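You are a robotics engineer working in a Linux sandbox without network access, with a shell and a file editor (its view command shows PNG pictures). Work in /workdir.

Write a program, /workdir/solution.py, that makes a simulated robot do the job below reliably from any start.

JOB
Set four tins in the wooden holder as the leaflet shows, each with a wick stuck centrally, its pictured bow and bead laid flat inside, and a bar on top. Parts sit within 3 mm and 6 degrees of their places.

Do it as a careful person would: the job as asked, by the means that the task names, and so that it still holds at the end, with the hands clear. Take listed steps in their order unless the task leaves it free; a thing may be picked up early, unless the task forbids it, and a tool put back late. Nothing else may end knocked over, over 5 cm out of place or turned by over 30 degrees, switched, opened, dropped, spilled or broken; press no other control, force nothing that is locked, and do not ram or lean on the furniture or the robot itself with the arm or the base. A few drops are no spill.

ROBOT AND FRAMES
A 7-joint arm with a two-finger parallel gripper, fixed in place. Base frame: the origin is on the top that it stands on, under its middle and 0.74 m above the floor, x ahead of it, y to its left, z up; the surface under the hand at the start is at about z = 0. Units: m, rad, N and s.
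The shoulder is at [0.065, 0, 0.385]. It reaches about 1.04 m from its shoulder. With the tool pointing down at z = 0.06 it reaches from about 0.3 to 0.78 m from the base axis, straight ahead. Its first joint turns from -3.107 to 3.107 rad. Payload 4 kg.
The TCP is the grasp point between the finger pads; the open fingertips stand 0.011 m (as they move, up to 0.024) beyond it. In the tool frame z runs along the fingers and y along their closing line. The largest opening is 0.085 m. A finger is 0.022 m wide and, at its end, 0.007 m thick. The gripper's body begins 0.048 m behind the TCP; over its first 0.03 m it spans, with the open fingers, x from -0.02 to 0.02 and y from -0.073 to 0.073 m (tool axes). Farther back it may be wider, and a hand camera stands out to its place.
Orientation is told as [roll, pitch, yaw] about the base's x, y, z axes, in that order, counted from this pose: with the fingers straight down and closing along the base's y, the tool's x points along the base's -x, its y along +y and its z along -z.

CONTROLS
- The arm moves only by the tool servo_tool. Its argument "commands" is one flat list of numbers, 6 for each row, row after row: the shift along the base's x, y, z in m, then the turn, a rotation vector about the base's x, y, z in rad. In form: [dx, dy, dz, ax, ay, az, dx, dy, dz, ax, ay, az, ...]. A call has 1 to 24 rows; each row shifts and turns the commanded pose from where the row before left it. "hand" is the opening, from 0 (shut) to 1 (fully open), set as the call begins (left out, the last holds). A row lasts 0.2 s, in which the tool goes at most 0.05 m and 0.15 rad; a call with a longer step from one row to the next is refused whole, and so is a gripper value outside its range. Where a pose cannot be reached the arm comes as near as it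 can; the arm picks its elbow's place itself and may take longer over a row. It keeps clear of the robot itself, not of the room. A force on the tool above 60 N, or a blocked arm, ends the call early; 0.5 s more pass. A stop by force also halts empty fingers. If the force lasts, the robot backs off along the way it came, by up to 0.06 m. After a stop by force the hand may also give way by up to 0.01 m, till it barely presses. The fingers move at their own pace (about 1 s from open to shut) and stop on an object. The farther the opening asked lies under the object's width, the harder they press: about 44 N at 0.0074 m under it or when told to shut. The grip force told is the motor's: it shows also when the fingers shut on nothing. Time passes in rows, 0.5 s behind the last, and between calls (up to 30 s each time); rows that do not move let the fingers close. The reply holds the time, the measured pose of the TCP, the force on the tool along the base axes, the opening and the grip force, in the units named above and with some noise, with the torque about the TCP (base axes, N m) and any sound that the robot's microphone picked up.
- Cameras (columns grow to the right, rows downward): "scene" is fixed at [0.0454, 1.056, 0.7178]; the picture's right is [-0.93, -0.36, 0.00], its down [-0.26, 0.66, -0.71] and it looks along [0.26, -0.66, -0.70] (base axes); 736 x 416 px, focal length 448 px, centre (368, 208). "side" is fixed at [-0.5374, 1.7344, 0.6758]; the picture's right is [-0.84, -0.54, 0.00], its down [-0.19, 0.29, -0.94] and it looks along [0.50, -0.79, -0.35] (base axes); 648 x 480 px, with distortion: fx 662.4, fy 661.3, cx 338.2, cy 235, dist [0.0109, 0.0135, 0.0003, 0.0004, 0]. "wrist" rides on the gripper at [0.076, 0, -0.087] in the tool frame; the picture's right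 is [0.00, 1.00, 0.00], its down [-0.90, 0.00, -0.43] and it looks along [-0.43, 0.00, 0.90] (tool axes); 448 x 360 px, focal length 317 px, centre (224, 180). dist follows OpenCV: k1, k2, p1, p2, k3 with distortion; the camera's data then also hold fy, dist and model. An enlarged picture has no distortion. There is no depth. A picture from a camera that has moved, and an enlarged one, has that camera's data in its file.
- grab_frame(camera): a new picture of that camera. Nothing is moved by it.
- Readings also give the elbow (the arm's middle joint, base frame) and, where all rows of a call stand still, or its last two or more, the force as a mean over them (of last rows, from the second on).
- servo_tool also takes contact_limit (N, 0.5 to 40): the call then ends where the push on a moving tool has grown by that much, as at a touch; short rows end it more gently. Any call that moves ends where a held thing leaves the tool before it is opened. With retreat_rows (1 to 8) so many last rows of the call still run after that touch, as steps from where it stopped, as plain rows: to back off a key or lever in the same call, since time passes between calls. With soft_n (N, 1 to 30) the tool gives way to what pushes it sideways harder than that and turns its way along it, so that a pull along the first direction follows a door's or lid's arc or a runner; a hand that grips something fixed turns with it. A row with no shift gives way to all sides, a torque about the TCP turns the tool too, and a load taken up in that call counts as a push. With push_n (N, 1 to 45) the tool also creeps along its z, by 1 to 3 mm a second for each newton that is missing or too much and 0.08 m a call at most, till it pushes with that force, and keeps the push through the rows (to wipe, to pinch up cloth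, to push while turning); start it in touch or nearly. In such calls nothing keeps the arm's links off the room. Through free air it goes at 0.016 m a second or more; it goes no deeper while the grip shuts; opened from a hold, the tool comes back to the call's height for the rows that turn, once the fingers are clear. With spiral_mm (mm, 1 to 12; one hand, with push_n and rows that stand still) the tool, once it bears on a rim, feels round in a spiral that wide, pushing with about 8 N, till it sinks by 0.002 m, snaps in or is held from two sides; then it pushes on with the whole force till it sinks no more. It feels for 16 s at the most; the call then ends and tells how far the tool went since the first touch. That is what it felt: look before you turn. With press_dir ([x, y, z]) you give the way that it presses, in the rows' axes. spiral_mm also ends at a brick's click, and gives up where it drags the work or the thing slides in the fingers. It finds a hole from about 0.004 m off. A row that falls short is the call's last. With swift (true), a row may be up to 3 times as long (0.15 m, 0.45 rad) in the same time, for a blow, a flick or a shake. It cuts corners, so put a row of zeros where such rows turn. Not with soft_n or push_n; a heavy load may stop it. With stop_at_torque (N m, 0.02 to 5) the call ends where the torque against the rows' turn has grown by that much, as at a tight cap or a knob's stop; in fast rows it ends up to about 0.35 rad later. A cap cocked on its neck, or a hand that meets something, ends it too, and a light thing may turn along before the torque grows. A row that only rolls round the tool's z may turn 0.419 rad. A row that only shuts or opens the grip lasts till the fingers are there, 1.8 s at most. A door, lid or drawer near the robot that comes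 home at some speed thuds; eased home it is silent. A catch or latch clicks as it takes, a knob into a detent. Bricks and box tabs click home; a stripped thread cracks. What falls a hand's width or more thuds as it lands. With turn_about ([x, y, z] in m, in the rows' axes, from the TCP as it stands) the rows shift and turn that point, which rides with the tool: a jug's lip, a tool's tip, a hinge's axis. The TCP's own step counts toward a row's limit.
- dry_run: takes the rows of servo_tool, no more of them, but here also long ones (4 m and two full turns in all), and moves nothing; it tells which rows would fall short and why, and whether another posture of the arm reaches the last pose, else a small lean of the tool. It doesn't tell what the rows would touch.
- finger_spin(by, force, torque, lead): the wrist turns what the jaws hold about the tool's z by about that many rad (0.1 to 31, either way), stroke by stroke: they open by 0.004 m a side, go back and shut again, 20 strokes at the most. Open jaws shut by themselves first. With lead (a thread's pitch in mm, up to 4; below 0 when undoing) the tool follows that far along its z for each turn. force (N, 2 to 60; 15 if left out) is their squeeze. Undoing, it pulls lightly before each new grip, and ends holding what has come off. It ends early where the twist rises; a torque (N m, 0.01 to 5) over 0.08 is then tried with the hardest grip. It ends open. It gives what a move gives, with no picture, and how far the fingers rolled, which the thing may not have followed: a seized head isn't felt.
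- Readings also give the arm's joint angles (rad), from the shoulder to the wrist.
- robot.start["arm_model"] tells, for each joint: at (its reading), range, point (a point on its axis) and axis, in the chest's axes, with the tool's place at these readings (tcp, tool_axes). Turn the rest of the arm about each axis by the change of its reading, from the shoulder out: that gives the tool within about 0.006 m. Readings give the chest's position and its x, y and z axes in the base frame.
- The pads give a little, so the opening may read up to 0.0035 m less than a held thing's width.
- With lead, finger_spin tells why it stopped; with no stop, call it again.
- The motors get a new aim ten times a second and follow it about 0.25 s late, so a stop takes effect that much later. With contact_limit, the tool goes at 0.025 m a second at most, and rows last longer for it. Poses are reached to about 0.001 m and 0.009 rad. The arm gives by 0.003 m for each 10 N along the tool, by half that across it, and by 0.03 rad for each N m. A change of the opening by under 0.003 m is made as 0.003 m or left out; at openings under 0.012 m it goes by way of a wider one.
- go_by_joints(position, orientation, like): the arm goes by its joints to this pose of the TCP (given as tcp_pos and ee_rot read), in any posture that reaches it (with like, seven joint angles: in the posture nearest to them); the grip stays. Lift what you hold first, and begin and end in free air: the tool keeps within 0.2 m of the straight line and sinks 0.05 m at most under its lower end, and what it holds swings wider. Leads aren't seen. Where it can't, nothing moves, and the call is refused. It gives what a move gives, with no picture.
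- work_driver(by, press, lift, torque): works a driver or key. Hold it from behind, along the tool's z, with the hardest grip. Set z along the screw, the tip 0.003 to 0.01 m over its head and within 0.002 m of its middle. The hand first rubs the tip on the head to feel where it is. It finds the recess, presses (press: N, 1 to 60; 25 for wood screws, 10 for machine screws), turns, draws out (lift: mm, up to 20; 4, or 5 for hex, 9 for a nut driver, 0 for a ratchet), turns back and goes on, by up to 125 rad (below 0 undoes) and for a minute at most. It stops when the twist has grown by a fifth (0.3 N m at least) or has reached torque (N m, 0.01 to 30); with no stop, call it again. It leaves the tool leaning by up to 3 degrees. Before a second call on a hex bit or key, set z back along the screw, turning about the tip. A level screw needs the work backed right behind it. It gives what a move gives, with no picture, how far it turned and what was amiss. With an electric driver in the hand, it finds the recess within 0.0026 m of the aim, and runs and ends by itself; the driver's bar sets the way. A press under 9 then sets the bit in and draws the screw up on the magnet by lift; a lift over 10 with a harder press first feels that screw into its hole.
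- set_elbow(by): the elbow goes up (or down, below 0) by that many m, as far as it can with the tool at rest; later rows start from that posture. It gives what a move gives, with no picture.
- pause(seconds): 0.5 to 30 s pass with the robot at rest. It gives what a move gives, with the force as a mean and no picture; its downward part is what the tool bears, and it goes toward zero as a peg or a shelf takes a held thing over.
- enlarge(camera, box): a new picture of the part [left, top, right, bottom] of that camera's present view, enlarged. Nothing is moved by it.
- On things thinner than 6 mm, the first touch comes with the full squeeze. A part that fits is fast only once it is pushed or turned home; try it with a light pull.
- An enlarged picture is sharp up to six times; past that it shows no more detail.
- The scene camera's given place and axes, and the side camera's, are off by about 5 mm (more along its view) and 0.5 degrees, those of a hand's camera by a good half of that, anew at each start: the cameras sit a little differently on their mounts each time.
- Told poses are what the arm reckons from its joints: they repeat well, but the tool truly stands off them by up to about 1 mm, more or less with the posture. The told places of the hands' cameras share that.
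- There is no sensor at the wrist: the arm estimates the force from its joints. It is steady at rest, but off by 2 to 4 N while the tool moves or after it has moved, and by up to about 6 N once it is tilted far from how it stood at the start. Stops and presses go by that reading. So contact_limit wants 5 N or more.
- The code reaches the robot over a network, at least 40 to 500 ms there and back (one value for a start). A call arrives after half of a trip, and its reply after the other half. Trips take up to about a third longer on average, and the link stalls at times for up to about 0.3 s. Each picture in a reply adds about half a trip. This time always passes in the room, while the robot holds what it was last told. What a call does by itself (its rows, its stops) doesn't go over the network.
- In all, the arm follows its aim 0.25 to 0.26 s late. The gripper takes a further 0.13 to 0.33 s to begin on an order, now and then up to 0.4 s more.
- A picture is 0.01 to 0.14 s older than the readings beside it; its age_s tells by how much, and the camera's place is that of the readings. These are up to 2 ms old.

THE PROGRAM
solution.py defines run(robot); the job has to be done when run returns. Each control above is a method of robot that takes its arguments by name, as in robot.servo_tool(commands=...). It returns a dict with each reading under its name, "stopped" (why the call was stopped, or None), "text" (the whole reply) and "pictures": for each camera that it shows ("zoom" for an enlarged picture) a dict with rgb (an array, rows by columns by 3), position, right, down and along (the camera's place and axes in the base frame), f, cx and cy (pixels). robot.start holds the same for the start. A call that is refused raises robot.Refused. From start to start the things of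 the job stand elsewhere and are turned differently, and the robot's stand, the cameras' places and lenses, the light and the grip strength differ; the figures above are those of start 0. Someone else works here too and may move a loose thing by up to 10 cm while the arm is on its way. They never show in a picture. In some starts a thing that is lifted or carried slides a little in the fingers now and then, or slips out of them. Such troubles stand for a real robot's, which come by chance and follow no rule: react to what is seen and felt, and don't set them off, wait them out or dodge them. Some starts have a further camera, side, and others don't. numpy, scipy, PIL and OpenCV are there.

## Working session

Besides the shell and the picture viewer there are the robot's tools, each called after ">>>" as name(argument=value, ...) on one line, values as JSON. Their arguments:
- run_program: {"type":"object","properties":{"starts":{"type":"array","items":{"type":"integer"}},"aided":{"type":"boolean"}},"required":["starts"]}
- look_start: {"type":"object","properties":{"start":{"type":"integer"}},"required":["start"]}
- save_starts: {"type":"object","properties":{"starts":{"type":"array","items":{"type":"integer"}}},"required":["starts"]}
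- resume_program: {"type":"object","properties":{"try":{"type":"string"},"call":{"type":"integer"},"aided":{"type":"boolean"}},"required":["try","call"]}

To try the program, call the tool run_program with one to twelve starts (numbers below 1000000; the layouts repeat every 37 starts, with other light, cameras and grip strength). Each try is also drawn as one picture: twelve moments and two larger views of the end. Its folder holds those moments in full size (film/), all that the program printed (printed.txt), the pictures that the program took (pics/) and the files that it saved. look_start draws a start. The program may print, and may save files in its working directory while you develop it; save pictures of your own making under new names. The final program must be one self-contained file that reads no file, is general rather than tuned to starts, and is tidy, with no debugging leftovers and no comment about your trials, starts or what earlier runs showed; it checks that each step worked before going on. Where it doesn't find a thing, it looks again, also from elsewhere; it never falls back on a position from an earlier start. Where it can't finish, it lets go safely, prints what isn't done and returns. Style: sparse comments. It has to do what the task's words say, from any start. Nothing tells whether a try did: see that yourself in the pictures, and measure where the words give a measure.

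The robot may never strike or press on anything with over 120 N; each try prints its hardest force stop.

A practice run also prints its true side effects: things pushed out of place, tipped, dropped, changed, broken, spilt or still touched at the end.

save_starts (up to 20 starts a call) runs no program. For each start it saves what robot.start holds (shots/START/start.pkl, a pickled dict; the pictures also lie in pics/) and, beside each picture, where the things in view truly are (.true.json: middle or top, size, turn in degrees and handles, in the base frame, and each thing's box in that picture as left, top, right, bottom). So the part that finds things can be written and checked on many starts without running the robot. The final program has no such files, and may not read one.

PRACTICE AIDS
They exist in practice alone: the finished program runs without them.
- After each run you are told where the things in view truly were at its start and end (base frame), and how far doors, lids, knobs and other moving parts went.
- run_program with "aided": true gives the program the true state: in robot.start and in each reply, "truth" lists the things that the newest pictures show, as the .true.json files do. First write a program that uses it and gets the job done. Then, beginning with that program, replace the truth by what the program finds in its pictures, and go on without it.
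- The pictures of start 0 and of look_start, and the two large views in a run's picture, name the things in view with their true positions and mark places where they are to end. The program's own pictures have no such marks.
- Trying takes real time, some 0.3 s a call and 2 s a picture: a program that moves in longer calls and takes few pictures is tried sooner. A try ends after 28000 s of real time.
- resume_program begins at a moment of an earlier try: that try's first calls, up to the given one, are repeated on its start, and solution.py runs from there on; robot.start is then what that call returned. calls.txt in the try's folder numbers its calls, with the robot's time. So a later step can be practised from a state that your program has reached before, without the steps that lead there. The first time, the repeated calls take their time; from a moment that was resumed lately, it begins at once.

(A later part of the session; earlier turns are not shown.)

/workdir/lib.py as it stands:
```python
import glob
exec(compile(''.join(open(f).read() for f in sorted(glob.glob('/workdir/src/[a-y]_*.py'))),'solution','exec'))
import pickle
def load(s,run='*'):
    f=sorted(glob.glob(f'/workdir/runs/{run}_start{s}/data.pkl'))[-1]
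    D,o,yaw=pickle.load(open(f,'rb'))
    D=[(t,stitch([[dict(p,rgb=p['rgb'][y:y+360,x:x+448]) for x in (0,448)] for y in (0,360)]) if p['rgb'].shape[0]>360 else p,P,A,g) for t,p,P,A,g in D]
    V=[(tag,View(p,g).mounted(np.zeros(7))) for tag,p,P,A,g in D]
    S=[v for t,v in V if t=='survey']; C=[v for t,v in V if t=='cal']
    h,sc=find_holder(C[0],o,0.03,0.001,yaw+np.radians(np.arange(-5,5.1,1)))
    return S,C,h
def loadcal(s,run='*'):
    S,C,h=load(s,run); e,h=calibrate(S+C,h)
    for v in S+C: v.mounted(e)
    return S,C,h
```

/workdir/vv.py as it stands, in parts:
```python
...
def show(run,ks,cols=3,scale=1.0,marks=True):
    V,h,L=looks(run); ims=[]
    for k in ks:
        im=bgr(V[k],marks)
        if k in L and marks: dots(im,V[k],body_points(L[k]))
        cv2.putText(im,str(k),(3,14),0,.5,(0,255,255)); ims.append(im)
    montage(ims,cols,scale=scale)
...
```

```bash
cd /workdir; cat src/e_world.py src/f_grips.py
```

```text
# ---------------------------------------------------------------- what stands on the bench

STAND = np.array([-0.083, -0.123, 0.058]), np.array([0.123, 0.223, 0.101])
POLE = np.array([-0.085, 0.145, 0.0]), np.array([-0.015, 0.215, 0.7])
TRAY_HALF, TRAY_FLOOR, TRAY_RIM = np.array([0.097, 0.054]), 0.004, 0.008
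CARD_HALF, CARD_TOP = np.array([0.092, 0.0225]), 0.0053
LEAFLET_WIDTH, LEAFLET_HEIGHT, LEAFLET_SLOPE = 0.42, 0.3, np.radians(62)


def find_slab(views, area, palette, half):
    """A pale-edged, flat rectangle of the given size, or None."""
    grid = Grid(*area, 0.0025)
    edge, count = mosaic(views, grid, 0.007, palette.grey)
    taken, _ = mosaic(views, grid, 0.007, lambda view: 1 - palette.bare(view))
    taken[count == 0] = 0.5
    scores, yaws = best_turn(grid.step, 0.125, np.radians(np.arange(0, 180, 2)), lambda local: (
        mean_under(edge, inside(local, half) & ~inside(local, half - 0.004)) / 3
        + mean_under(taken, inside(local, half)) * 2 / 3
        - mean_under(taken, inside(local, half + 0.008) & ~inside(local, half + 0.001))))
    for row, col in summits(scores, 0.65, 20):
        return Frame(grid.place(col, row), grid.frame.yaw + yaws[row, col])
    return None


def find_leaflet(views, holder, palette):
    """The middle of the leaflet's foot, with x pointing behind it, or None."""
    grid = Grid(holder, 0.6, 0.004)
    bare, count = mosaic(views, grid, 0.002, palette.bare)
    grey, _ = mosaic(views, grid, 0.002, palette.grey)
    sheet = np.float32((count > 0) * grey * (1 - bare))

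    def score(local):
        depth, along = local[..., 0], abs(local[..., 1]) - LEAFLET_WIDTH / 2
        return (mean_under(sheet, (abs(depth - 0.005) < 0.005) & (along < 0))
                + mean_under(bare, (abs(depth + 0.005) < 0.005) & (along < 0))
                + mean_under(bare, (abs(depth - 0.005) < 0.005) & (abs(along - 0.02) < 0.02)) / 2) / 2.5

    scores, yaws = best_turn(grid.step, 0.26, np.radians(np.arange(0, 360, 1.5)), score)
    for row, col in summits(scores, 0.8, 30):
        return Frame(grid.place(col, row), holder.yaw + yaws[row, col])
    return None


def lies_on(frame, half, points):
    return inside(frame.into(points), half) if frame else np.zeros(np.shape(points)[:-1], bool)


def shell(low, high, step):
    points = lattice(low, high, step)
    return points[np.any(np.isclose(points, low) | np.isclose(points, high), axis=1)]


def body_points(part):
    if part.kind == "wick":
        return np.vstack([part.foot + np.outer(np.linspace(0, WICK_H, 15), part.axis), tab_ring(part.foot, part.axis, 12)])
    if part.kind == "tin":
        return part.foot + np.vstack([ring(TIN_R, TIN_H, 48), ring(0.026, TIN_H / 2), ring(TIN_FOOT_R, 0)])
    if part.kind == "bead":
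        return part.foot + np.vstack([ring(BEAD_R, BEAD_MID, 10), ring(0.004, 2 * BEAD_MID - 0.001, 5)])
    half, top = (BAR_HALF, BAR_H) if part.kind == "bar" else (BOW_HALF, BOW_H)
    points = part.frame.out(lattice(-half, half, 0.005), part.foot[2] + top)
    return points - np.outer((points - part.foot)[:, :2] @ part.axis[:2] / part.axis[2], UP)


def hull_points(part):
    """Points round all that a part hides from above."""
    points = body_points(part)
    if part.kind == "wick":
        return points
    points = np.vstack([points, points - np.outer(points[:, 2] - part.foot[2], UP) * (part.kind != "bead")])
    return (points[:, None] + ring(0.001, 0, 4)).reshape(-1, 3)


def box_gap(local, boxes):
    """The least distance of points from the boxes; below 0 inside one."""
    least = 1.0
    for low, high in boxes:
        beyond = np.maximum(np.subtract(low, local), local - high)
        worst = beyond.max(1)
        k = worst < min(least, 0.04)
        if k.any():
            least = min(least, np.where(worst[k] < 0, worst[k], np.linalg.norm(np.maximum(beyond[k], 0), axis=1)).min())
    return min(least, 0.04)


class World:
    """The holder, the tray, the loose parts and whatever else is in the hand's way."""

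    def __init__(self, views, holder):
        self.holder, self.area = holder, (holder, 0.45)
        self.palette = Palette(views, holder)
        self.leaflet = find_leaflet(views, holder, self.palette)
        self.parts, self.wall = [], 0.0
        self.map(views)

    def map(self, views):
        """Carves away all the space through which a camera has seen the bare top. Behind the holder that ends at a wall."""
        self.tray, self.card = (find_slab(views, self.area, self.palette, half) for half in (TRAY_HALF, CARD_HALF))
        self.grid = grid = Grid(self.holder, 0.6, 0.004)
        points = grid.points(0)
        clear = {view: cv2.erode(np.maximum(self.palette.bare(view), self.palette.wooden(view)), np.ones((2, 2)))
                 for view in views}
        known = self.on_holder(points, 0.006) | lies_on(self.tray, TRAY_HALF + 0.006, points)
        known |= lies_on(self.card, CARD_HALF + 0.006, points)
        known |= np.all((points[..., :2] > STAND[0][:2] - 0.03) & (points[..., :2] < STAND[1][:2] + 0.03), -1)
        for tin in spot_tins(views, self.area, self.palette):
            if fit_rim(showing(views, tin.middle), tin).score > 0.4:
                known |= np.linalg.norm(points - tin.foot, axis=-1) < TIN_R + 0.012
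        behind = np.zeros(grid.shape, bool)
        if self.leaflet:
            behind = inside(self.leaflet.into(points) - [0.15, 0], [0.152, LEAFLET_WIDTH / 2 + 0.004])

        bare, count = mosaic(views, grid, 0.0, self.palette.bare)
        self.wall = grid.local[ndimage.binary_opening(bare * count > 0.9, np.ones((3, 3)))][:, 0].max(initial=self.wall)
        share, count = mosaic(views, grid, 0.004, clear.get)
        solid = ndimage.binary_opening((share * count < 0.5) & ~known & ~behind, np.ones((5, 5)))
        self.heights = np.zeros(grid.shape)
        blobs, _ = ndimage.label(solid)
        big = np.bincount(blobs.ravel())[blobs] * grid.step ** 2 > 0.005
        levels = np.arange(0.008, 0.275, 0.012)
        cloud = []
        for z in levels:
            self.heights[solid] = z
            share, count = mosaic(views, grid, z, clear.get)
            above = solid & (share * count < 0.5) & (big | (z < 0.04))
            skin = solid & ~ndimage.binary_erosion(above, iterations=2, border_value=1)
            cloud.append(points[::2, ::2][skin[::2, ::2]] + z * UP)
            solid = above
        self.heights[behind] = 0.3
        cloud += [shell(*STAND, 0.012), shell(*POLE, 0.02)]
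        if self.leaflet:
            face = lattice((0, -LEAFLET_WIDTH / 2), (LEAFLET_HEIGHT, LEAFLET_WIDTH / 2), 0.008)
            cloud.append(self.leaflet.out(face * [np.cos(LEAFLET_SLOPE), 1]) + np.outer(face[:, 0] * np.sin(LEAFLET_SLOPE), UP))
        self.furniture = np.vstack(cloud)

        top = lattice(HOLDER_LOW, HOLDER_HIGH, 0.005)
        top = top[np.linalg.norm(top[:, None] - POCKETS, axis=2).min(1) > POCKET_R]
        low = [self.holder.out(top, HOLDER_TOP)]
        if self.card:
            low.append(self.card.out(lattice(-CARD_HALF, CARD_HALF, 0.005), CARD_TOP))
        if self.tray:
            low.append(self.tray.out(shell(-TRAY_HALF + 0.001, TRAY_HALF - 0.001, 0.004), TRAY_RIM))
        self.fixtures = np.vstack(low)

    def on_holder(self, points, margin=0.0):
        local = self.holder.into(points)
        return np.all((local > HOLDER_LOW - margin) & (local < HOLDER_HIGH + margin), -1)

    def pocket(self, k):
        return self.holder.out(POCKETS[k], POCKET_FLOOR)

    def cell(self, point):
        col, row = np.clip(self.grid.cell(point).round().astype(int), 0, 2 * self.grid.mid)
        return row, col

    def cluttered(self, point):
        return self.heights[self.cell(point)] > 0

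    def tin_at(self, point):
        return next((tin for tin in self.of("tin") if apart(tin.foot, point) < TIN_R - 0.004), None)

    def floor(self, point):
        """The height of what a small thing at this place rests on."""
        if self.tin_at(point):
            return self.tin_at(point).foot[2] + TIN_FLOOR
        if self.on_holder(point):
            return POCKET_FLOOR if min(apart(self.pocket(k), point) for k in range(4)) < POCKET_R else HOLDER_TOP
        if lies_on(self.tray, TRAY_HALF, point):
            return TRAY_FLOOR
        return CARD_TOP if lies_on(self.card, CARD_HALF, point) else 0.0

    def grounded(self, part):
        """The part as it rests on its floor, if it was seen upright and near that."""
        floor = self.floor(part.foot)
        return part if part.leaning or abs(part.foot[2] - floor) > 0.003 else replace(part, foot=at_height(part.foot, floor))

    def of(self, kind, placed=None):
        return [part for part in self.parts if part.kind == kind and placed in (None, part.placed)]

    def obstacles(self, skip=(), berth=0.001):
        """A function that tells how near the hand, with its load, comes to anything."""
        small = np.vstack([self.fixtures] + [body_points(part) for part in self.parts if part not in skip])

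        def clearance(pose, gap, load=()):
            boxes = finger_boxes(gap) + body_boxes(gap) + list(load)
            body = pose.out(np.vstack([corners(*box) for box in body_boxes(gap)]))
            rear = max(self.holder.into(body)[:, 0].max(), self.holder.into(SHOULDER + pose.wrist)[0] + WRIST_R)
            least = min(body[:, 2].min(), self.wall - 0.005 - rear)
            for points, size in ((self.furniture, 0.005), (small, berth)):
                near = points[(abs(points - pose.out([0, 0, -0.13])) < 0.25).all(1)]
                local = pose.into(near)
                local = local[(abs(local[:, :2]) < 0.14).all(1) & (local[:, 2] < 0.11)]
                if len(local):
                    least = min(least, box_gap(local, boxes) - size)
            return least

        return clearance


# ---------------------------------------------------------------- ways to take a part

KNOT_X = 0.0013


@dataclass
class Grip:
    pose: Pose
    wide: float  # the opening on the way in and out
    width: float  # the opening on the part
    squeeze: float  # the opening asked
    cost: float
    direct: bool = False  # whether the part can go to its place in this grip
    rights: bool = False  # whether the part is to be turned upright, or rolled over, in this grip

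    @property
    def hover(self):
        return self.pose.backed(0.065)


def pad_on(point, axes, gap, across=0.0, back=0.0):
    """The pose that brings a spot between the pads, `back` from their tips, to a point."""
    return Pose(point - axes @ np.array([across, 0, tip_reach(gap) - back]), axes)


def pitched(side, degrees):
    """Tool axes leaning about the closing line; above 0 the hand leans away from its camera."""
    return tool_axes(side, np.radians(degrees), side + np.pi)


def low_corner(degrees):
    return -PAD_HALF * np.clip(degrees / 25, -1, 1)


def tips_at(pose, gaps, z):
    return pose.moved((z - min(lowest(pose, finger_boxes(gap)) for gap in gaps)) * UP)


def carried(pose, part, foot, yaw):
    """The pose that keeps the hand's hold on a part when that is at another place."""
    spin = turn((yaw - part.yaw) * UP)
    return Pose(foot + spin @ (pose.p - part.foot), spin @ pose.axes)


def all_round(count=24):
    return np.arange(count) * 2 * np.pi / count


def rolling_way(part):
    """Where the top of a bow or a bar goes when that is rolled about its length."""
    return part.yaw + np.pi / 2 * (part.kind == "bar")


def righting(part):
    """The turn that stands a wick up or levels a bar, or that rolls a bow or a bar on to its next side."""
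    if part.leaning:
        return Rotation.align_vectors([UP], [part.axis])[0].as_matrix()
    return turn(np.radians(83) * np.cross(UP, unit(rolling_way(part))))


def rolling_grips(part, point, wide, width):
    """Grips by the two ends, with the hand leaning against the way of the roll."""
    for lean in (47, -36):
        axes = pitched(rolling_way(part) + np.pi * (lean < 0), lean)
        pose = pad_on(point, axes, width, low_corner(lean) * (part.kind == "bow"))
        yield Grip(tips_at(pose, (wide, width), part.foot[2] + 0.0007), wide, width, width - 0.004, -1.5, rights=True)


def tin_grips(tin, world):
    for side, lean in itertools.product(all_round(), (0, 10, -10, 20, -20, 30, -30, 38, 45)):
        pose = pad_on(tin.foot + (TIN_H - 0.0005) * UP, pitched(side, lean), 0.057, back=0.0115)
        for wide in (0.072, 0.066):
            yield Grip(pose, wide, 0.0572, 0.054, abs(lean) / 30 + (wide < 0.07) * 0.5, direct=abs(lean) <= 30)


def wick_grips(wick, world):
    if not wick.lying:
        for side, lean in itertools.product(all_round(), (0, 10, -10, 20, -20, 30, -30)):
            pose = pad_on(wick.foot + 0.042 * wick.axis, pitched(side, lean), 0.0023, back=0.01)
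            yield Grip(pose, 0.018, 0.0023, 0.0, abs(lean) / 30, direct=lean == 0 and not wick.leaning)
        return
    for flip in (0, 1):
        side = wick.yaw + flip * np.pi
        if wick.foot[2] < TAB_R + 0.0015 and world.floor(wick.foot + WICK_H * wick.axis) == 0 and wick.axis[2] < -0.08:
            for lean, cost in ((52, -0.9), (49, -0.5)) if flip else ((-44, -1.0), (-40, -0.6)):
                pose = pad_on(wick.foot + 0.034 * wick.axis, pitched(side, lean), 0.0023, low_corner(lean))
                yield Grip(tips_at(pose, [0.0023], 0.0), 0.016, 0.0023, 0.0, cost, rights=True)
        for spot, lean, wide in itertools.product((0.02, 0.025, 0.03, 0.036, 0.044), (0, 15, -15, 30, -30), (0.014, 0.009)):
            point = wick.foot + spot * wick.axis
            pose = pad_on(point, pitched(side, lean), 0.0023, low_corner(lean))
            yield Grip(tips_at(pose, [0.0023], max(world.floor(point), point[2] - 0.003)), wide, 0.0023, 0.0,
                       1.5 + abs(lean) / 30 + abs(spot - 0.025) * 30 + (wide < 0.01) * 0.4
                       + 3 * ramp(point[2] - world.floor(point), 0.003, 0.002))  # the pads ride up on a stem that lies flat
        for across, lean in itertools.product((0.0, 0.007, -0.007), (0, 15, -15, 30, -30)):
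            pose = pad_on(wick.foot + 0.0008 * wick.axis, pitched(side, lean), 2 * TAB_R, across)
            under = max(world.floor(point) for point in pose.out(corners((-PAD_HALF, -0.018, 0.02), (PAD_HALF, 0.018, 0.02))))
            pose = tips_at(pose, [2 * TAB_R], max(under + 0.0005, wick.foot[2] - 0.004))
            if pose.into(wick.foot)[2] < tip_reach(2 * TAB_R) and abs(pose.into(wick.foot)[0]) < 0.009:
                yield Grip(pose, 0.021, 0.0146, 0.012, 2.6 + abs(lean) / 30 + 30 * abs(across))


def bow_grips(bow, world):
    """The pads take the tips of the loops with their very edge, so that they fit into the tin."""
    if not bow.flat:
        yield from rolling_grips(bow, bow.frame.out([KNOT_X, 0]), 0.032, 0.0229)
    for flip, lean in itertools.product((0, 1), (0, 8, -8, 16, -16, 24, -24)):
        side = bow.yaw + flip * np.pi
        edge = (1 - 2 * flip) if lean == 0 else -np.sign(lean)
        outward = edge * (1 - 2 * flip)
        corner = bow.frame.out([KNOT_X + outward * (0.0007 if lean == 0 else 0.003), 0], bow.foot[2] + 0.002)
        yield Grip(pad_on(corner, pitched(side, lean), 0.0229, edge * PAD_HALF), 0.032, 0.0229, 0.019,
                   abs(lean) / 30, direct=bow.flat and lean == 0)


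def bead_grips(bead, world):
    """The pads take the bead with a corner, and so high that it hardly falls when they open above the bow.

    In a tin they straddle the wick, and a slight lean keeps them off the bow.
    """
    tin, width = world.tin_at(bead.foot), 0.0136
    if tin:
        for aside, flip in itertools.product((0, 0.15, -0.15, 0.3, -0.3), (0, 1)):
            inward = heading(tin.foot - bead.foot) + aside
            corner = bead.middle - 0.0003 * UP - 0.0022 * unit(inward)
            pose = pad_on(corner, pitched(inward + flip * np.pi, 4 - 8 * flip), width, (2 * flip - 1) * PAD_HALF)
            yield Grip(pose, 0.0172, width, 0.011, 2 * abs(aside) + 0.3 * flip)
        return
    for side, (lean, edge) in itertools.product(all_round(), ((0, -1), (0, 1), (16, -1), (-16, 1), (26, -1), (-26, 1))):
        beyond, below = (0.003, 0.0025) if lean else (0.0025, 0.0)
        corner = bead.middle - below * UP + edge * beyond * unit(side)
        yield Grip(pad_on(corner, pitched(side, lean), width, edge * PAD_HALF), 0.022, width, 0.011,
                   abs(lean) / 30 + 0.3 * (edge > 0), direct=not lean)


def bar_grips(bar, world):
    if bar.leaning:
        spin = righting(bar).T
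        for grip in bar_grips(replace(bar, axis=UP), world):
            if not grip.rights and grip.width < 0.02:
                yield replace(grip, pose=Pose(bar.foot + spin @ (grip.pose.p - bar.foot), spin @ grip.pose.axes), rights=True)
        return
    if not bar.flat:
        yield from rolling_grips(bar, bar.foot, FULL_GAP, 0.076)
    thick = 0.014 if bar.flat else 0.0125
    for flip, lean, roll in itertools.product((0, np.pi), (0, 10, -10, 20, -20, 30, -30, 38, 44), (0, 12, -12)):
        for side, shifts, wide, width in ((bar.yaw + flip, (0, 0.015, -0.015, 0.028, -0.028), 0.026, thick),
                                          (bar.yaw + flip + np.pi / 2, (0, 0.005, -0.005), FULL_GAP, 0.076)):
            if roll and width > 0.02 or world.tin_at(bar.foot) and (lean or roll):
                continue
            axes = pitched(side, lean) @ turn([np.radians(roll), 0, 0])
            for shift in shifts:
                across = low_corner(lean) * (1 if width < 0.02 else 0.7)
                pose = pad_on(bar.foot + 0.004 * UP + shift * unit(side), axes, width, across)
                plain = not (lean or roll)
                yield Grip(tips_at(pose, (wide, width), bar.foot[2] + (0.004 if plain else 0.0015)), wide, width,
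                           width - 0.003, abs(lean) / 30 + abs(roll) / 8 + abs(shift) * 20 + 0.5 * (width > 0.02),
                           direct=bar.flat and abs(lean) <= 10 and not roll and not shift and width < 0.02)


GRIPS = {"tin": tin_grips, "wick": wick_grips, "bow": bow_grips, "bead": bead_grips, "bar": bar_grips}


def strain(pose):
    """How near a pose takes the arm to its stops, or to rolling its forearm over."""
    _, below, beside = wrist_bend(pose)
    return (0.5 * (pose.twist / 2.75) ** 4 + 0.3 * ramp(np.hypot(*pose.wrist[:2]), 0.28, 0.25)
            + 0.8 * ramp(abs(beside) - 0.7 * max(below, 0), 0.03, 0.25))


def risk(room):
    return 1.5 * ramp(room, 0.007, 0.0) + (4 - 1000 * room if room < 0 else 0)
```

```bash
cd /workdir; cat cl; cat exp/dev.py; ls runs | tail -12; ls runs/088_start4 | head -50
```

```text
#!/bin/bash
# cl RUN START FROM TO [width]
F='s/ 0.0 m/ m/g; s/ s[01]\.[0-9]*//g; s/INSPECT/I/; s/: the arm was stopped: stopped//; s/; the commanded.*//; s/ direct True rights False//; s/ rights False//; s/ q \[.*//; s/ lean \[ *-*0\. *-*0\. *-*0\.\]//'
awk -v a=$3 -v b=$4 '/^[0-9]+s/{t=$1+0} t>=a && t<=b' runs/$1_start$2/log.txt | grep -vE "^[0-9]+s +(${SKIP:-glide|feel|look #|STOP|took})" | tr -s ' ' | sed "$F" | cut -c1-${5:-200}
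import time, pickle
np.set_printoptions(suppress=True, linewidth=200, precision=2)
class PK(pickle.Pickler):
    def persistent_id(self,o):
        if isinstance(o,type) and globals().get(o.__name__) is o: return o.__name__
class UP_(pickle.Unpickler):
    def persistent_load(self,name): return globals()[name]
import builtins
class Proxy:
    def __init__(s,r): s.r,s.n,s.truth=r,0,None
    def __getattr__(s,k):
        f=getattr(s.r,k)
        if k in('start','Refused'): return f
        def g(**kw):
            s.n+=1; rep=f(**kw)
            if k not in('enlarge','grab_frame','dry_run'):
                c=np.reshape(kw.get('commands',[0]*6),(-1,6))
                builtins.print(s.n,f"{rep['clock']:.0f}s",k[:5],len(c),np.round(c.sum(0)*1000,1),'->',np.round(np.array(rep['tcp_pos'])*1000,1),np.round(np.array(rep['ee_rot'])*1000),'q',np.round(rep['joint angles'],2),'F',np.round(rep['wrist_force']),rep['finger_gap'],(rep['stopped'] or '')[:60],file=TRACE,flush=True)
            if rep.get('truth') and k in('enlarge','grab_frame'): s.truth=rep['truth']
            return rep
        return g
def run(robot):
    global TRACE; TRACE=open('trace.txt','w')
    robot=Proxy(robot)
    if 'STATES' in globals():
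        globals()['STATE']=STATES[min(STATES,key=lambda t:abs(t-robot.r.start['clock']))]
        robot.start=dict(robot.r.start,pictures={'wrist':dict(rgb=np.zeros((360,448,3)),f=316.9,cx=224.,cy=180.)})
    job = Job(robot); t0=time.time(); LOG=open('log.txt','w'); VIEWS=[]
    def log(*a): print(f'{job.arm.reply["clock"]:.0f}s', *a, file=LOG, flush=True)
    def loc(p):
        h=job.world.holder
        return f'{p.kind} {np.append(h.into(p.foot),p.foot[2])*1000} yaw {np.degrees(wrap(p.yaw-h.yaw)):.1f}'+(f' ax {p.axis}' if p.kind=='wick' else '')+f' sc {p.score:.2f}'
    def hook(obj,name,after):
        f=getattr(obj,name)
        def g(*a,**k):
            r=f(*a,**k); after(r,*a,**k); return r
        setattr(obj,name,g)
    hook(job,'take_stock',lambda r,v:(log('STOCK',round(time.time()-t0),*['\n    '+loc(p) for p in job.world.parts if not p.placed]),pickle.dump(([(x.rgb.clip(0,255).astype(np.uint8),x.told,x.f,x.centre,x.gap) for x in v],job.mount,job.holder.origin,job.holder.yaw),open(f'survey{job.surveys}.pkl','wb'))))
    hook(job,'apply',lambda r,m,h,v:log('mount',m*1000,h.origin*1000,np.degrees(h.yaw)))
    hook(job,'plan',lambda r,ps,k:log('PLAN',k,loc(r[0]),'cost',round(r[1].cost,2),'direct',r[1].direct,'rights',r[1].rights,'lean',np.degrees(r[1].pose.tilt).round(),'twist',round(r[1].pose.twist,2),'w',r[1].wide))
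    n=[0]
    def true(p):
        T=robot.truth; T=T.get('things',[]) if isinstance(T,dict) else T or []
        T=[t for t in T if p.kind==t['name'].split()[-1]]
        if not T: return ''
        t=min(T,key=lambda t:apart(t['centre'],p.middle)); h=job.world.holder
        if apart(t['centre'],p.middle)>0.03: return ''
        return f"TRUE {np.append(h.into(np.array(t['centre'])),t['centre'][2])*1000} yaw {np.degrees(wrap(np.radians(t['yaw']+90)-h.yaw)):.0f} tilt {t['tilt']}"
    def seen(r,p,**k): log('  look #%d'%n[0],loc(r),'d',np.round(job.world.holder.into(r.foot)-job.world.holder.into(p.foot),5)*1000,round(np.degrees(wrap(r.yaw-p.yaw)),1),true(r))
    step=job.step; job.true=true
    def dumped(kind,k):
        PK(open(f'state_{kind}{k}_{robot.n}.pkl','wb')).dump({a:getattr(job,a) for a in('mount','world','done','holder','ghosts','surveys','play')}); step(kind,k)
    job.step=dumped
    hook(job,'look_at',seen)
    def keep(r,*a): VIEWS.append((r.rgb.astype(np.uint8),r.told,r.f,r.centre,r.gap)); n[0]=len(VIEWS)-1
    hook(job,'close_up',keep)
    hook(job,'feel',lambda r,by:log('  feel',by*1000,r,'z',round(job.arm.pose.p[2]*1000,1),'F',job.arm.force))
    hook(job,'take',lambda r,*a:log('  took gap',job.arm.gap,job.arm.reply['grip_force'],'q',np.round(job.arm.reply['joint angles'],1)))
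    hook(job,'lifts_tin',lambda r,k:log('  lifts',r))
    hook(job.arm,'glide',lambda r,g,w:log('  glide left',round((g.p-job.arm.pose.p)@w*1000,2)))
    def insp(r,k):
        f=Frame(job.world.pocket(k),job.holder.yaw)
        log('INSPECT #%d'%n[0],k,*[f"| {p.kind} {f.into(p.foot)*1000} {np.degrees(job.twist_off(p)):.1f} m{job.misfit(p,k):.2f} s{p.score:.2f}"+(' t'+true(p).split()[-1] if true(p) else '') for p in job.contents(k)])
    hook(job,'inspect',insp)
    hook(job.arm,'unwind',lambda r:log('  UNFLIP',job.arm.reply['joint angles']))
    hook(job,'roll',lambda r,b,by:log('  W roll',r,by*1000,true(b)[-9:]))
    hook(job,'stand_up',lambda r,b:log('  W stood',b.flat,true(b)[-9:]))
    hook(job,'withdraw',lambda r,k,*a:log('  W withdraw',k,a))
    hook(job,'examine',lambda r,p:log('  W examined',loc(p),'flat',p.flat,p.axis,true(p)))
    hook(job,'centre',lambda r,k:log('  W centred',k))
    hook(job,'park',lambda r:log('  parked'))
    hook(job.arm,'note',lambda r,rep:r and log('  STOP',r[:150],'gap',rep['finger_gap']))
    hook(job.arm,'can_follow',lambda r,p:r or log('  dry run says no'))
    globals()['print']=lambda *a,**k:(builtins.print(*a,**k), k.get('file') or builtins.print('!!',*a,file=LOG,flush=True))
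    try:
        if 'STATE' in globals():
            import io,zlib,base64
            job.__dict__.update(UP_(io.BytesIO(zlib.decompress(base64.b64decode(STATE)))).load())
            job.world.wall=getattr(job.world,"wall",0.408); job.arm.level=job.mount[6]; job.arm.note(job.arm.reply); job.arm.rest(1)
            experiment(job,log)
        else: job.get_bearings(); job.work()
    except (Trouble, robot.Refused) as trouble:
        print(f"Stopping: {trouble}")
    finally:
        job.finish()
        job.holder and pickle.dump((VIEWS,job.mount,job.holder.origin,job.holder.yaw),open('views.pkl','wb'))
        print('real',round(time.time()-t0))
082_start19
083_start14
084_start16
085_start19
086_start18
087_start18
088_start1
088_start14
088_start16
088_start19
088_start2
088_start4
calls.txt
film
film.png
log.txt
pics
printed.txt
solution.py
state_bow0_519.pkl
state_bow1_605.pkl
state_bow2_648.pkl
state_bow3_1023.pkl
state_bow3_1123.pkl
state_bow3_1223.pkl
state_bow3_1323.pkl
state_bow3_1421.pkl
state_bow3_1518.pkl
state_bow3_687.pkl
state_bow3_801.pkl
state_bow3_912.pkl
state_tin0_137.pkl
state_tin1_166.pkl
state_tin2_192.pkl
state_tin3_219.pkl
state_wick0_244.pkl
state_wick1_310.pkl
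state_wick2_364.pkl
state_wick3_1018.pkl
state_wick3_1119.pkl
state_wick3_1219.pkl
state_wick3_1319.pkl
state_wick3_1417.pkl
state_wick3_1514.pkl
state_wick3_420.pkl
state_wick3_446.pkl
state_wick3_797.pkl
state_wick3_907.pkl
survey1.pkl
survey2.pkl
survey3.pkl
survey4.pkl
survey5.pkl
survey6.pkl
survey7.pkl
survey8.pkl
survey9.pkl
trace.txt
views.pkl
```

```bash
cd /workdir; grep -n '!!' runs/088_start4/log.txt; ./cl 088 4 1650 2500 200 | head -70; tail -30 runs/088_start4/printed.txt | cut -c1-300
```

```text
244:!! bow 4: the arm was stopped: stopped in row 4: the held thing left the tool; the commanded pose is now the measured one
256:!! bow 4: a bow is not where it was
268:!! bow 4: a bow is not where it was
279:!! bow 4: no bow was found
291:!! bow 4: no bow was found
302:!! bow 4: no bow was found
313:!! bow 4: no bow was found
324:!! bow 4: no bow was found
335:!! bow 4: no bow was found
336:!! Stopping: bow 4 could not be put in
337:!! Not done: bow 4, bead 1, bead 2, bead 3, bead 4, bar 1, bar 2, bar 3, bar 4
338:!! real 930
1675s STOCK 924 
 bar [ 20.38 140.4 0. ] yaw 162.0 sc 0.82 
 bar [235.85 302.75 0. ] yaw 42.5 sc 0.81 
 bar [133.28 121.66 0. ] yaw 9.3 sc 0.75 
 bar [ 52.88 235.84 0. ] yaw 175.0 sc 0.70 
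 bead [-123.16 -182.89 4. ] yaw 148.9 sc 0.83 
 bead [ 2.27 -191.87 4. ] yaw -65.8 sc 0.80 
 bead [ -39.43 -188.81 4. ] yaw -77.3 sc 0.76 
 bead [ -81.47 -186.1 4. ] yaw -61.5 sc 0.72
1694s I #121 3 | tin [ 0.06 -0.41] m0.14 t0 | wick [-2.03 0.13] m0.72 t0
!! bow 4: no bow was found
!! Stopping: bow 4 could not be put in
!! Not done: bow 4, bead 1, bead 2, bead 3, bead 4, bar 1, bar 2, bar 3, bar 4
!! real 930
bow 4: the arm was stopped: stopped in row 4: the held thing left the tool; the commanded pose is now the measured one
bow 4: a bow is not where it was
bow 4: a bow is not where it was
bow 4: no bow was found
bow 4: no bow was found
bow 4: no bow was found
bow 4: no bow was found
bow 4: no bow was found
bow 4: no bow was found
Stopping: bow 4 could not be put in
Not done: bow 4, bead 1, bead 2, bead 3, bead 4, bar 1, bar 2, bar 3, bar 4
real 930
```

```bash
cd /workdir; sed -n 236,280p runs/088_start4/log.txt | cut -c1-200; cat vv.py; cat stock.py
```

```text
908s INSPECT #96 2 | tin [0.41 0.1 ] 0.0 m0.14 s1.00 t0 | wick [-1.97  0.88] 0.0 m0.84 s1.00 t0 | bow [11.44  0.29] 1.4 m0.83 s0.88 t0
908s PLAN 3 bow [ -77.76 -140.08    4.  ] yaw 15.8 sc 0.81 cost 0.0 direct True rights False lean [ 0. -0.  0.] twist -0.87 w 0.032
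914s   look #97 bow [ -77.13 -140.24    4.  ] yaw 15.7 sc 0.90 d [ 0.63 -0.17] -0.1 
917s   feel [ -0.29   0.56 -14.09] False z 30.6 F [ 0.5 -2.8  3.1]
922s   took gap 0.0228 18.9 q [ 1.1  0.8 -0.1  2.2  0.5  0.2 -1.3]
925s   look #98 tin [-45.35 -43.     6.  ] yaw 0.0 sc 1.00 d [0.46 0.19] 0.0 TRUE [-44.99 -41.91  19.  ] yaw -79 tilt 0
925s   look #99 bow [-35.18 -42.94  71.69] yaw -0.4 sc 0.81 d [0.41 0.13] -0.3 
929s   STOP stopped in row 4: the held thing left the tool; the commanded pose is now the measured one gap 0.0171
!! bow 4: the arm was stopped: stopped in row 4: the held thing left the tool; the commanded pose is now the measured one
993s STOCK 538 
    bar [ 20.02 140.34   0.  ] yaw 162.2 sc 0.77 
    bar [133.1  121.41   0.  ] yaw 9.4 sc 0.76 
    bar [ 52.6 236.    0. ] yaw 175.0 sc 0.75 
    bar [236.06 302.5    0.  ] yaw 43.4 sc 0.73 
    bead [-123.08 -182.73    4.  ] yaw -121.9 sc 0.85 
    bead [   2.28 -191.91    4.  ] yaw -63.1 sc 0.78 
    bead [ -81.35 -185.85    4.  ] yaw -59.3 sc 0.76 
    bead [ -39.52 -188.86    4.  ] yaw 155.1 sc 0.74 
    bow [-33.96 -49.85   8.  ] yaw -56.9 sc 0.60
1013s INSPECT #101 3 | tin [ 0.06 -0.33] 0.0 m0.11 s1.00 t0 | wick [-2.05  0.21] 0.0 m0.72 s1.00 t0
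!! bow 4: a bow is not where it was
1111s STOCK 600 
    bar [ 20.37 139.57   0.  ] yaw 162.0 sc 0.77 
    bar [236.7  302.33   0.  ] yaw 42.5 sc 0.75 
    bar [133.07 121.7    0.  ] yaw 10.0 sc 0.74 
    bar [ 52.52 235.38   0.  ] yaw 174.9 sc 0.69 
    bead [-123.08 -183.02    4.  ] yaw -140.0 sc 0.83 
    bead [   2.68 -192.55    4.  ] yaw -75.6 sc 0.78 
    bead [ -39.31 -189.28    4.  ] yaw -126.6 sc 0.77 
    bead [ -81.33 -186.17    4.  ] yaw -132.5 sc 0.77 
    bow [-32.4  -51.26   8.  ] yaw 123.5 sc 0.57
1133s INSPECT #106 3 | tin [ 0.13 -0.37] 0.0 m0.13 s1.00 t0 | wick [-1.97  0.15] 0.0 m0.72 s1.00 t0
!! bow 4: a bow is not where it was
1230s STOCK 664 
    bar [ 20.27 140.64   0.  ] yaw 161.5 sc 0.81 
    bar [133.4  122.05   0.  ] yaw 9.5 sc 0.78 
    bar [235.78 302.51   0.  ] yaw 42.7 sc 0.76 
    bar [ 52.97 235.9    0.  ] yaw 174.7 sc 0.71 
    bead [-123.11 -183.01    4.  ] yaw -164.8 sc 0.82 
    bead [   2.24 -191.99    4.  ] yaw -157.1 sc 0.79 
    bead [ -39.44 -188.92    4.  ] yaw -73.5 sc 0.77 
    bead [ -81.36 -186.11    4.  ] yaw 159.7 sc 0.73
1252s INSPECT #111 3 | tin [ 0.01 -0.33] 0.0 m0.11 s1.00 t0 | wick [-2.08  0.2 ] 0.0 m0.72 s1.00 t0
!! bow 4: no bow was found
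1269s   UNFLIP [1.279, 0.241, 0.456, 2.098, 0.435, 0.895, -1.904]
from lib import *
from tools import *
def views(run):
    V,mount,o,yaw=pickle.load(open(run+'/views.pkl','rb'))
    return Lazy(V,mount),Frame(o,yaw)
class Lazy:
    def __init__(s,V,m): s.V,s.m=V,m
    def __len__(s): return len(s.V)
    def __getitem__(s,k): return mk(s.V[k],s.m)
def mk(v,mount):
    rgb,told,f,c,gap=v
    return View(dict(rgb=rgb,position=told[0],right=told[1][0],down=told[1][1],along=told[1][2],f=f,cx=c[0]+.5,cy=c[1]+.5),gap).mounted(mount)
def survey(run,n=1):
    V,mount,o,yaw=pickle.load(open(f'{run}/survey{n}.pkl','rb'))
    return [mk(v,mount) for v in V],Frame(o,yaw)
def bgr(v,mask=False):
    im=v.rgb.clip(0,255).astype(np.uint8)[:,:,::-1].copy()
    if mask:
        cs,_=cv2.findContours(np.uint8(v.free<.5),cv2.RETR_LIST,cv2.CHAIN_APPROX_NONE); cv2.drawContours(im,cs,-1,(0,0,255),1)
    return im
def dots(im,v,pts,col=(0,255,0)):
    for p in v.project(pts): cv2.circle(im,tuple(int(round(x*8)) for x in p),8,col,-1,cv2.LINE_AA,3)
    return im
import re
np.set_printoptions(suppress=True,precision=2,linewidth=200)
def looks(run):
    V,h=views(run); L={}
    for l in open(run+'/log.txt'):
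        m=re.search(r'look #(\d+) (\w+) \[(.*?)\] yaw (\S+)(?: ax \[(.*?)\])?',l)
        if m:
            x=np.array(m[3].split(),float)/1000
            L[int(m[1])]=Part(m[2],h.out(x[:2],x[2]),h.yaw+np.radians(float(m[4])),np.array(m[5].split(),float) if m[5] else UP)
    return V,h,L
def show(run,ks,cols=3,scale=1.0,marks=True):
    V,h,L=looks(run); ims=[]
    for k in ks:
        im=bgr(V[k],marks)
        if k in L and marks: dots(im,V[k],body_points(L[k]))
        cv2.putText(im,str(k),(3,14),0,.5,(0,255,255)); ims.append(im)
    montage(ims,cols,scale=scale)
def crop(v,p,half,out=330):
    c=v.project(p); r=half*v.scale(p); s=out/2/r
    M=np.array([[s,0,out/2-s*c[0]],[0,s,out/2-s*c[1]]])
    im=cv2.warpAffine(bgr(v),M,(out,out),flags=cv2.INTER_CUBIC)
    def mark(P,col=(0,255,0)):
        for q in v.project(P)*s+M[:,2]: cv2.circle(im,tuple(int(x) for x in q),1,col,-1)
        return im
    return im,mark
from vv import *
import sys,time
def stock(run,n):
    V,h=survey('runs/'+run,n); job=Job.__new__(Job); job.ghosts=[]; job.world=World(V,h); t=time.time(); job.take_stock(V)
    return job,V,h
if __name__=='__main__':
    for a in sys.argv[1:]:
        run,n=a.split(':'); job,V,h=stock(run,n); w=job.world
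        print(a,{k:len(w.of(k)) for k in('tin','wick','bow','bead','bar')},[(p.kind,*np.round(h.into(p.foot)*1000).astype(int).tolist(),round(p.foot[2]*1000),round(float(p.score),2)) for p in w.parts if p.kind in('bow','bead') and w.floor(p.foot)!=TRAY_FLOOR],flush=True)
```

```bash
cd /workdir; python - <<E
from vv import *
show('runs/088_start4',[99,101,102,103,104,107],cols=3,marks=False)
E
sed -n 1,330p src/d_find.py
```

```text
# ---------------------------------------------------------------- finding the parts

@dataclass(eq=False)
class Part:
    kind: str
    foot: np.ndarray  # the middle of its underside
    yaw: float = 0.0  # along a bar; from a bow's tails to its knot
    axis: np.ndarray = field(default_factory=UP.copy)  # from a wick's tab to its tip
    tone: np.ndarray = None
    score: float = 0.0
    placed: bool = False
    flat: bool = True  # whether a bow, a bead or a bar is known to be right side up

    @property
    def frame(self):
        return Frame(self.foot, self.yaw)

    @property
    def middle(self):
        return self.foot + self.axis * {"tin": TIN_H, "wick": WICK_H, "bar": BAR_H, "bow": BOW_H, "bead": 2 * BEAD_MID}[self.kind] / 2

    @property
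    def lying(self):
        return self.axis[2] < 0.7

    @property
    def leaning(self):
        return self.axis[2] < np.cos(0.06)


class Palette:
    """The tones of the bench, the wood, the labels' paper and their inks, in this light."""

    def __init__(self, views, holder):
        grid = Grid(holder, 0.28, 0.001)
        tones, count = mosaic(views, grid, HOLDER_TOP, lambda view: view.tone)

        def middle(mask):
            return np.median(tones[mask & (count > 0)], axis=0)

        self.bench = middle(abs(grid.local).max(-1) > 0.11)
        self.wood = middle(holder_pattern(grid.local) > 0)
        inks = [[ndimage.binary_erosion(mask) for mask in label_ink(grid.local - label)] for label in LABELS]
        self.holder = holder
        self.inks = {"bead": [middle(disc) for disc, _ in inks], "bow": [middle(symbol) for _, symbol in inks]}
        paper = tones[np.any([np.all(abs(grid.local - label) < LABEL_HALF, -1) for label in LABELS], 0)]
        self.paper = np.median(paper[paper[:, 0] > np.percentile(paper[:, 0], 70)], axis=0)

    @staticmethod
    def off(view, tone):
        return np.hypot(view.tone[..., 1] - tone[1], view.tone[..., 2] - tone[2])

    def bare(self, view):
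        return ramp(self.off(view, self.bench), 0.1, 0.06)

    def wooden(self, view):
        return ramp(self.off(view, self.wood), 0.24, 0.14)

    def grey(self, view):
        return ramp(self.off(view, self.paper), 0.2, 0.15) * (1 - self.bare(view))

    def creamy(self, view):
        return ramp(self.off(view, self.paper + [0, -0.01, -0.1]), 0.3, 0.15)

    def gaudy(self, view):
        """Vivid or dark, and not by the print of a label."""
        plain = np.minimum.reduce([self.off(view, tone) for tone in (self.bench, self.wood, self.paper)])
        dark = np.median(view.tone[::4, ::4, 0]) - view.tone[..., 0]
        gaudy = np.maximum(ramp(plain, 0.17, 0.3), ramp(dark, 0.5, 0.8))
        for kind, places, half in (("bead", DISCS, np.full(2, BEAD_R)), ("bow", SYMBOLS, BOW_HALF + 0.0015)):
            for place, ink in zip(places, self.inks[kind]):
                printed = view.outline(self.holder.out(place + corners(-half, half), HOLDER_TOP))
                hues, way = (view.tone[printed] - self.paper)[:, 1:], (ink - self.paper)[1:]
                faded = np.outer(np.clip(hues @ way / (way @ way + 1e-9), 0, 1.1), way)
                gaudy[printed] *= np.linalg.norm(hues - faded, axis=1) > 0.15 + 0.15 * np.linalg.norm(faded, axis=1)
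        return gaudy


def mean_under(image, mask):
    kernel = np.float32(mask)
    return cv2.filter2D(image, -1, kernel / kernel.sum(), borderType=cv2.BORDER_REPLICATE)


def summits(scores, least, spacing):
    """(row, column) of the local maxima above `least`, the best first."""
    rows, cols = np.nonzero((scores > least) & (scores == ndimage.maximum_filter(scores, 5)))
    found = []
    for k in np.argsort(-scores[rows, cols])[:3000]:
        if all(np.hypot(rows[k] - r, cols[k] - c) > spacing for r, c in found):
            found.append((rows[k], cols[k]))
    return found


def best_turn(step, half, yaws, score):
    """For each cell the best of score(local) over the yaws, and that yaw."""
    patch = Grid(Frame(np.zeros(3)), half, step).points(0)
    best, angle = None, 0.0
    for yaw in yaws:
        scores = score(Frame(np.zeros(3), yaw).into(patch))
        best = scores if best is None else np.maximum(best, scores)
        angle = np.where(scores >= best, yaw, angle)
    return best, angle


def inside(local, half):
    return np.all(abs(local) <= half, -1)


def spot_tins(views, area, palette):
    grid = Grid(*area, 0.002)
    grey, count = mosaic(views, grid, 0.022, palette.grey)
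    grey[count == 0] = 1
    radius = np.linalg.norm(Grid(grid.frame, 0.04, grid.step).local, axis=-1)
    scores = mean_under(grey, radius < 0.025) - mean_under(grey, (radius > 0.032) & (radius < 0.038))
    return [Part("tin", grid.place(col, row), score=scores[row, col]) for row, col in summits(scores, 0.5, 20)]


def spot_bars(views, area, palette, holder):
    grid = Grid(*area, 0.0015)
    wood, _ = mosaic(views, grid, 0.009, palette.wooden)
    local = holder.into(grid.points(0))
    wood[np.all((local > HOLDER_LOW - 0.001) & (local < HOLDER_HIGH + 0.001), -1)] = 0
    scores, yaws = best_turn(grid.step, 0.047, np.radians(np.arange(0, 180, 5)), lambda local: (
        mean_under(wood, inside(local, BAR_HALF))
        - mean_under(wood, inside(local, BAR_HALF + 0.007) & ~inside(local, BAR_HALF + 0.002))))
    return [Part("bar", grid.place(col, row), grid.frame.yaw + yaws[row, col], flat=False)
            for row, col in summits(scores, 0.58, 12)]


def spot_trinkets(views, grid, z, palette):
    """Bows and beads with their middles near the height z, told apart by their shape."""
    gaudy, _ = mosaic(views, grid, z, palette.gaudy)
    tones, _ = mosaic(views, grid, z, lambda view: view.tone)
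    blobs, _ = ndimage.label(cv2.morphologyEx(np.uint8(gaudy > 0.5), cv2.MORPH_OPEN, np.ones((3, 3))))
    found = []
    for k, box in enumerate(ndimage.find_objects(blobs), 1):
        mask = ndimage.binary_fill_holes(blobs[box] == k)
        if not 100e-6 < mask.sum() * grid.step ** 2 < 340e-6:
            continue
        cells = np.argwhere(mask)[:, ::-1] + [box[1].start, box[0].start]
        sizes, ways = np.linalg.eigh(np.cov(cells.T * grid.step))
        short, long = np.sqrt(sizes)
        if short > 0.0023 and long < 0.008:
            tone = np.median(tones[box][ndimage.binary_erosion(mask)], axis=0)
            found.append(Part("bow" if long > 1.3 * short else "bead", grid.place(*cells.mean(0)),
                              grid.frame.yaw + heading(ways[:, 0]), tone=tone))
    return found


def ridge(middle, left, right):
    """How much the middle stands out from both its sides, from 0 to 1."""
    weights = np.float32([1, 4, 4])
    strength = np.maximum(((middle - left) * (middle - right)) @ weights, 0)
    return strength / (strength + 0.06 ** 2)


def spot_standing_wicks(views, area, palette):
    """An upright line runs toward the point below the camera in every picture."""
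    grid = Grid(*area, 0.001)
    total, count = 0.0, 0.0
    for view in views:
        pixels = np.float32(np.indices(view.free.shape)[::-1]).transpose(1, 2, 0)
        away = pixels - view.project(at_height(view.position, 0.0))
        side = away[..., ::-1] * [1, -1] / (np.linalg.norm(away, axis=-1, keepdims=True) + 1e-6)
        side = np.float32(side * 0.0025 * view.scale(view.ray_to(view.centre, 0.03)))
        sides = (cv2.remap(view.tone, np.float32(pixels + s * side), None, cv2.INTER_LINEAR,
                           borderMode=cv2.BORDER_REPLICATE) for s in (1, -1))
        lines = cv2.dilate(ridge(view.tone, *sides) * palette.creamy(view), np.ones((3, 3)))
        heights = np.linspace(0.017, 0.052, 6)
        seen = (view.warp(grid, heights[0], view.free) > 0.99) & (view.warp(grid, heights[-1], view.free) > 0.99)
        total = total + seen * np.mean([view.warp(grid, z, lines) for z in heights], axis=0) ** 2
        count = count + seen
    scores = np.float32(total / (count + 0.5))
    return [Part("wick", grid.place(col, row), score=scores[row, col]) for row, col in summits(scores, 0.2, 5)]


def spot_lying_wicks(views, area, palette):
    """Thin, level lines of about a wick's length; either end may be the tab."""
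    found = []
    for view in views:
        grid = Grid(Frame(view.ray_to(view.centre, 0.0)), 0.16, 0.0008)
        tone = view.warp(grid, 0.006, view.tone)
        gate = ndimage.binary_erosion(view.warp(grid, 0.006, view.free) > 0.99, iterations=5)
        gate = gate * view.warp(grid, 0.006, palette.creamy(view))
        patch = Grid(grid.frame, 0.04, grid.step).points(0)
        best, angle = np.zeros(grid.shape, np.float32), np.zeros(grid.shape)
        for yaw in np.radians(np.arange(0, 180, 6)):
            side = unit(yaw + np.pi / 2)[:2] * 0.0024 / grid.step
            lines = ridge(tone, *(cv2.warpAffine(tone, np.c_[np.eye(2), s * side], grid.shape) for s in (1, -1))) * gate
            along, across = np.moveaxis(Frame(grid.frame.origin, yaw).into(patch), -1, 0)
            scores = (mean_under(lines, (abs(across) < 0.0005) & (abs(along) < 0.021))
                      - 1.5 * mean_under(lines, (abs(across) < 0.0005) & (abs(abs(along) - 0.036) < 0.004)))
            angle = np.where(scores > best, yaw, angle)
            best = np.maximum(best, scores)
        for row, col in summits(best, 0.4, 15):
            middle, axis = grid.place(col, row, 0.006), unit(angle[row, col])
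            if abs(area[0].into(middle)).max() < area[1]:
                found.append(Part("wick", middle - axis * WICK_H / 2, axis=axis, score=best[row, col]))
    return found


def square_to(axis):
    """Two unit vectors at right angles to an axis."""
    first = np.cross(axis, UP if abs(axis[2]) < 0.7 else unit(0))
    return np.array([first, np.cross(axis, first)]) / np.linalg.norm(first)


def circle(axis, radius, n):
    return ring(radius, 0, n)[:, :2] @ square_to(axis)


def tab_ring(foot, axis, n):
    return foot + 0.0008 * axis + circle(axis, TAB_R, n)


def loop(points):
    """A closed curve as points and tangents."""
    return points, np.roll(points, -1, 0) - np.roll(points, 1, 0)


LINE, EDGE, HUE = None, (1, 6, 6), (0.05, 6, 6)


def trace(view, points, tangents, mark, reach):
    """Looks across an outline for a thin LINE, an EDGE or a change of HUE; gives pixels, normals and weights."""
    pixels = view.project(points)
    along = view.project(points + 1e-4 * tangents / np.linalg.norm(tangents, axis=1, keepdims=True)) - pixels
    scale, step = view.scale(points.mean(0)), 0.0002
    length = np.linalg.norm(along, axis=1)
    normals = along[:, ::-1] * [1, -1] / (length[:, None] + 1e-9)
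    pad, n = 13, int(round(reach / step))
    offsets = np.arange(-n - pad, n + pad + 1) * step
    probes = np.float32(np.clip(pixels[:, None] + normals[:, None] * (offsets * scale)[:, None], -9, 9e3))
    tone = cv2.remap(view.tone, probes, None, cv2.INTER_LINEAR)
    usable = cv2.remap(view.free, probes, None, cv2.INTER_LINEAR).min(1) > 0.99
    if mark is LINE:
        middle, side = ndimage.uniform_filter1d(tone, 9, axis=1), ndimage.uniform_filter1d(tone, 3, axis=1)
        strength = ((middle - np.roll(side, 11, 1)) * (middle - np.roll(side, -11, 1))) @ [1, 4, 4]
        usable &= length > 0.17e-4 * scale
    else:
        width = max(2, int(round(1 / scale / step)))
        strength = ((np.roll(tone, width, 1) - np.roll(tone, -width, 1)) ** 2 * mark).sum(-1)
    strength, offsets = np.sqrt(np.maximum(strength, 0))[:, pad - 1:1 - pad], offsets[pad - 1:1 - pad]
    tops = (strength[:, 1:-1] >= strength[:, :-2]) & (strength[:, 1:-1] >= strength[:, 2:])
    k = 1 + np.argmax(tops * strength[:, 1:-1] * (1 - 0.6 * (offsets[1:-1] / reach) ** 2), axis=1)
    rows = np.arange(len(k))
    a, top, b = (strength[rows, k + d] for d in (-1, 0, 1))
    found = offsets[k] + step * np.clip(0.5 * (b - a) / np.maximum(2 * top - a - b, 1e-9), -1, 1)
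    weights = tops[rows, k - 1] * ramp(top, 0.04, 0.14)
    return pixels + normals * (found * scale)[:, None], normals / scale, np.where(usable, weights, np.nan)


def fit_outline(views, model, start, spread, reaches):
    """Fits model(x, view), a list of (points, tangents, mark), to the pictures.

    Gives x and, for each item of the list, the share of it that the pictures bear out.
    """
    x = start = np.array(start, float)
    if not views:
        return x, [0.0, 0.0]
    for reach in reaches:
        traces = [[trace(view, *curve, reach) for curve in model(x, view)] for view in views]
        weights = np.nan_to_num(np.concatenate([t[2] for row in traces for t in row]))

        def misses(y):
            return np.concatenate([((view.project(curve[0]) - t[0]) * t[1]).sum(1)
                                   for view, row in zip(views, traces) for curve, t in zip(model(y, view), row)])

        miss = misses(x)
        slopes = np.column_stack([(misses(x + 0.01 * d) - miss) * 100 for d in np.diag(spread)])
        step = np.zeros(len(x))
        for _ in range(8):
            trust = weights / (1 + ((miss + slopes @ step) / max(0.0003, reach / 3)) ** 2) ** 2 / 0.0008 ** 2
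            step = -np.linalg.solve((slopes.T * trust) @ slopes + np.eye(len(x)),
                                    (slopes.T * trust) @ miss + (x - start) / spread)
        x = x + step * spread
    shares = []
    for curves in zip(*[[trace(view, *curve, 0.0008)[2] for curve in model(x, view)] for view in views]):
        weights = np.concatenate(curves)
        shares.append(np.nansum(weights) / max(np.isfinite(weights).sum(), 0.4 * len(curves[0])))
    return x, shares


def showing(views, point):
    """The views that show a place, the steepest first."""
    views = [view for view in views if view.sees(point + ring(0.006, 0, 4)).all()]
    return sorted(views, key=lambda view: apart(view.position, point))


def tipped(axis, by):
    """The axis tipped by two small angles."""
    axis = axis + np.asarray(by) @ square_to(axis)
    return axis / np.linalg.norm(axis)


def stem_line(foot, axis, spots):
    return foot + np.outer(spots, axis), np.tile(axis, (len(spots), 1)), LINE


def fit_wick(views, wick, reaches=(0.003, 0.0015, 0.001), lift=0.003, sway=0.03, held=False):
    """The wick as the pictures show it, scored by its tab and, unless the fingers hide that, its stem."""
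    def model(x, view):
        axis = tipped(wick.axis, x[3:])
        tab = (*loop(tab_ring(x[:3], axis, 32)), EDGE)
        return [tab] if held else [tab, stem_line(x[:3], axis, np.linspace(0.01, WICK_H - 0.003, 16))]

    x, shares = fit_outline(views, model, [*wick.foot, 0, 0], np.array([0.005, 0.005, lift, sway, sway]), reaches)
    axis = tipped(wick.axis, x[3:])
    return replace(wick, foot=x[:3], axis=axis, yaw=heading(axis) if wick.lying else wick.yaw, score=np.prod(shares))


def fit_tip(view, wick):
    """An upright wick from above. Its tip is the surest mark; the tab helps where the side of the stem shows."""
    marks = [(*loop(ring(STEM_R, WICK_H - 0.0004, 16)), HUE), (*loop(ring(TAB_R, 0.0008, 40)), EDGE)]
    for used in (marks[:1], marks):
        def model(x, view):
            return [(at_height(x, wick.foot[2]) + points, tangents, mark) for points, tangents, mark in used]

        fits = [fit_outline([view], model, wick.foot[:2] + by[:2], np.array([0.002, 0.002]), (0.0012, 0.0008, 0.0005))
                for by in [np.zeros(3), *ring(0.0015, 0, 6)]]
        x, shares = max(fits, key=lambda fit: np.mean(fit[1]) - 30 * apart(fit[0], wick.foot))
        if shares[0] > 0.99:
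            break
    return replace(wick, foot=at_height(x, wick.foot[2]), score=ramp(shares[0], 0.4, 1))


def fit_lying_wick(views, wick):
    """Fits the stem, then looks along its line for the tab and the tip."""
    x, shares = fit_outline(views, lambda x, view: [stem_line(x[:3], tipped(wick.axis, x[3:]), np.linspace(-0.016, 0.016, 14))],
                            [*wick.middle, 0, 0], np.array([0.005, 0.005, 0.003, 0.1, 0.1]), (0.004, 0.002, 0.001))
```

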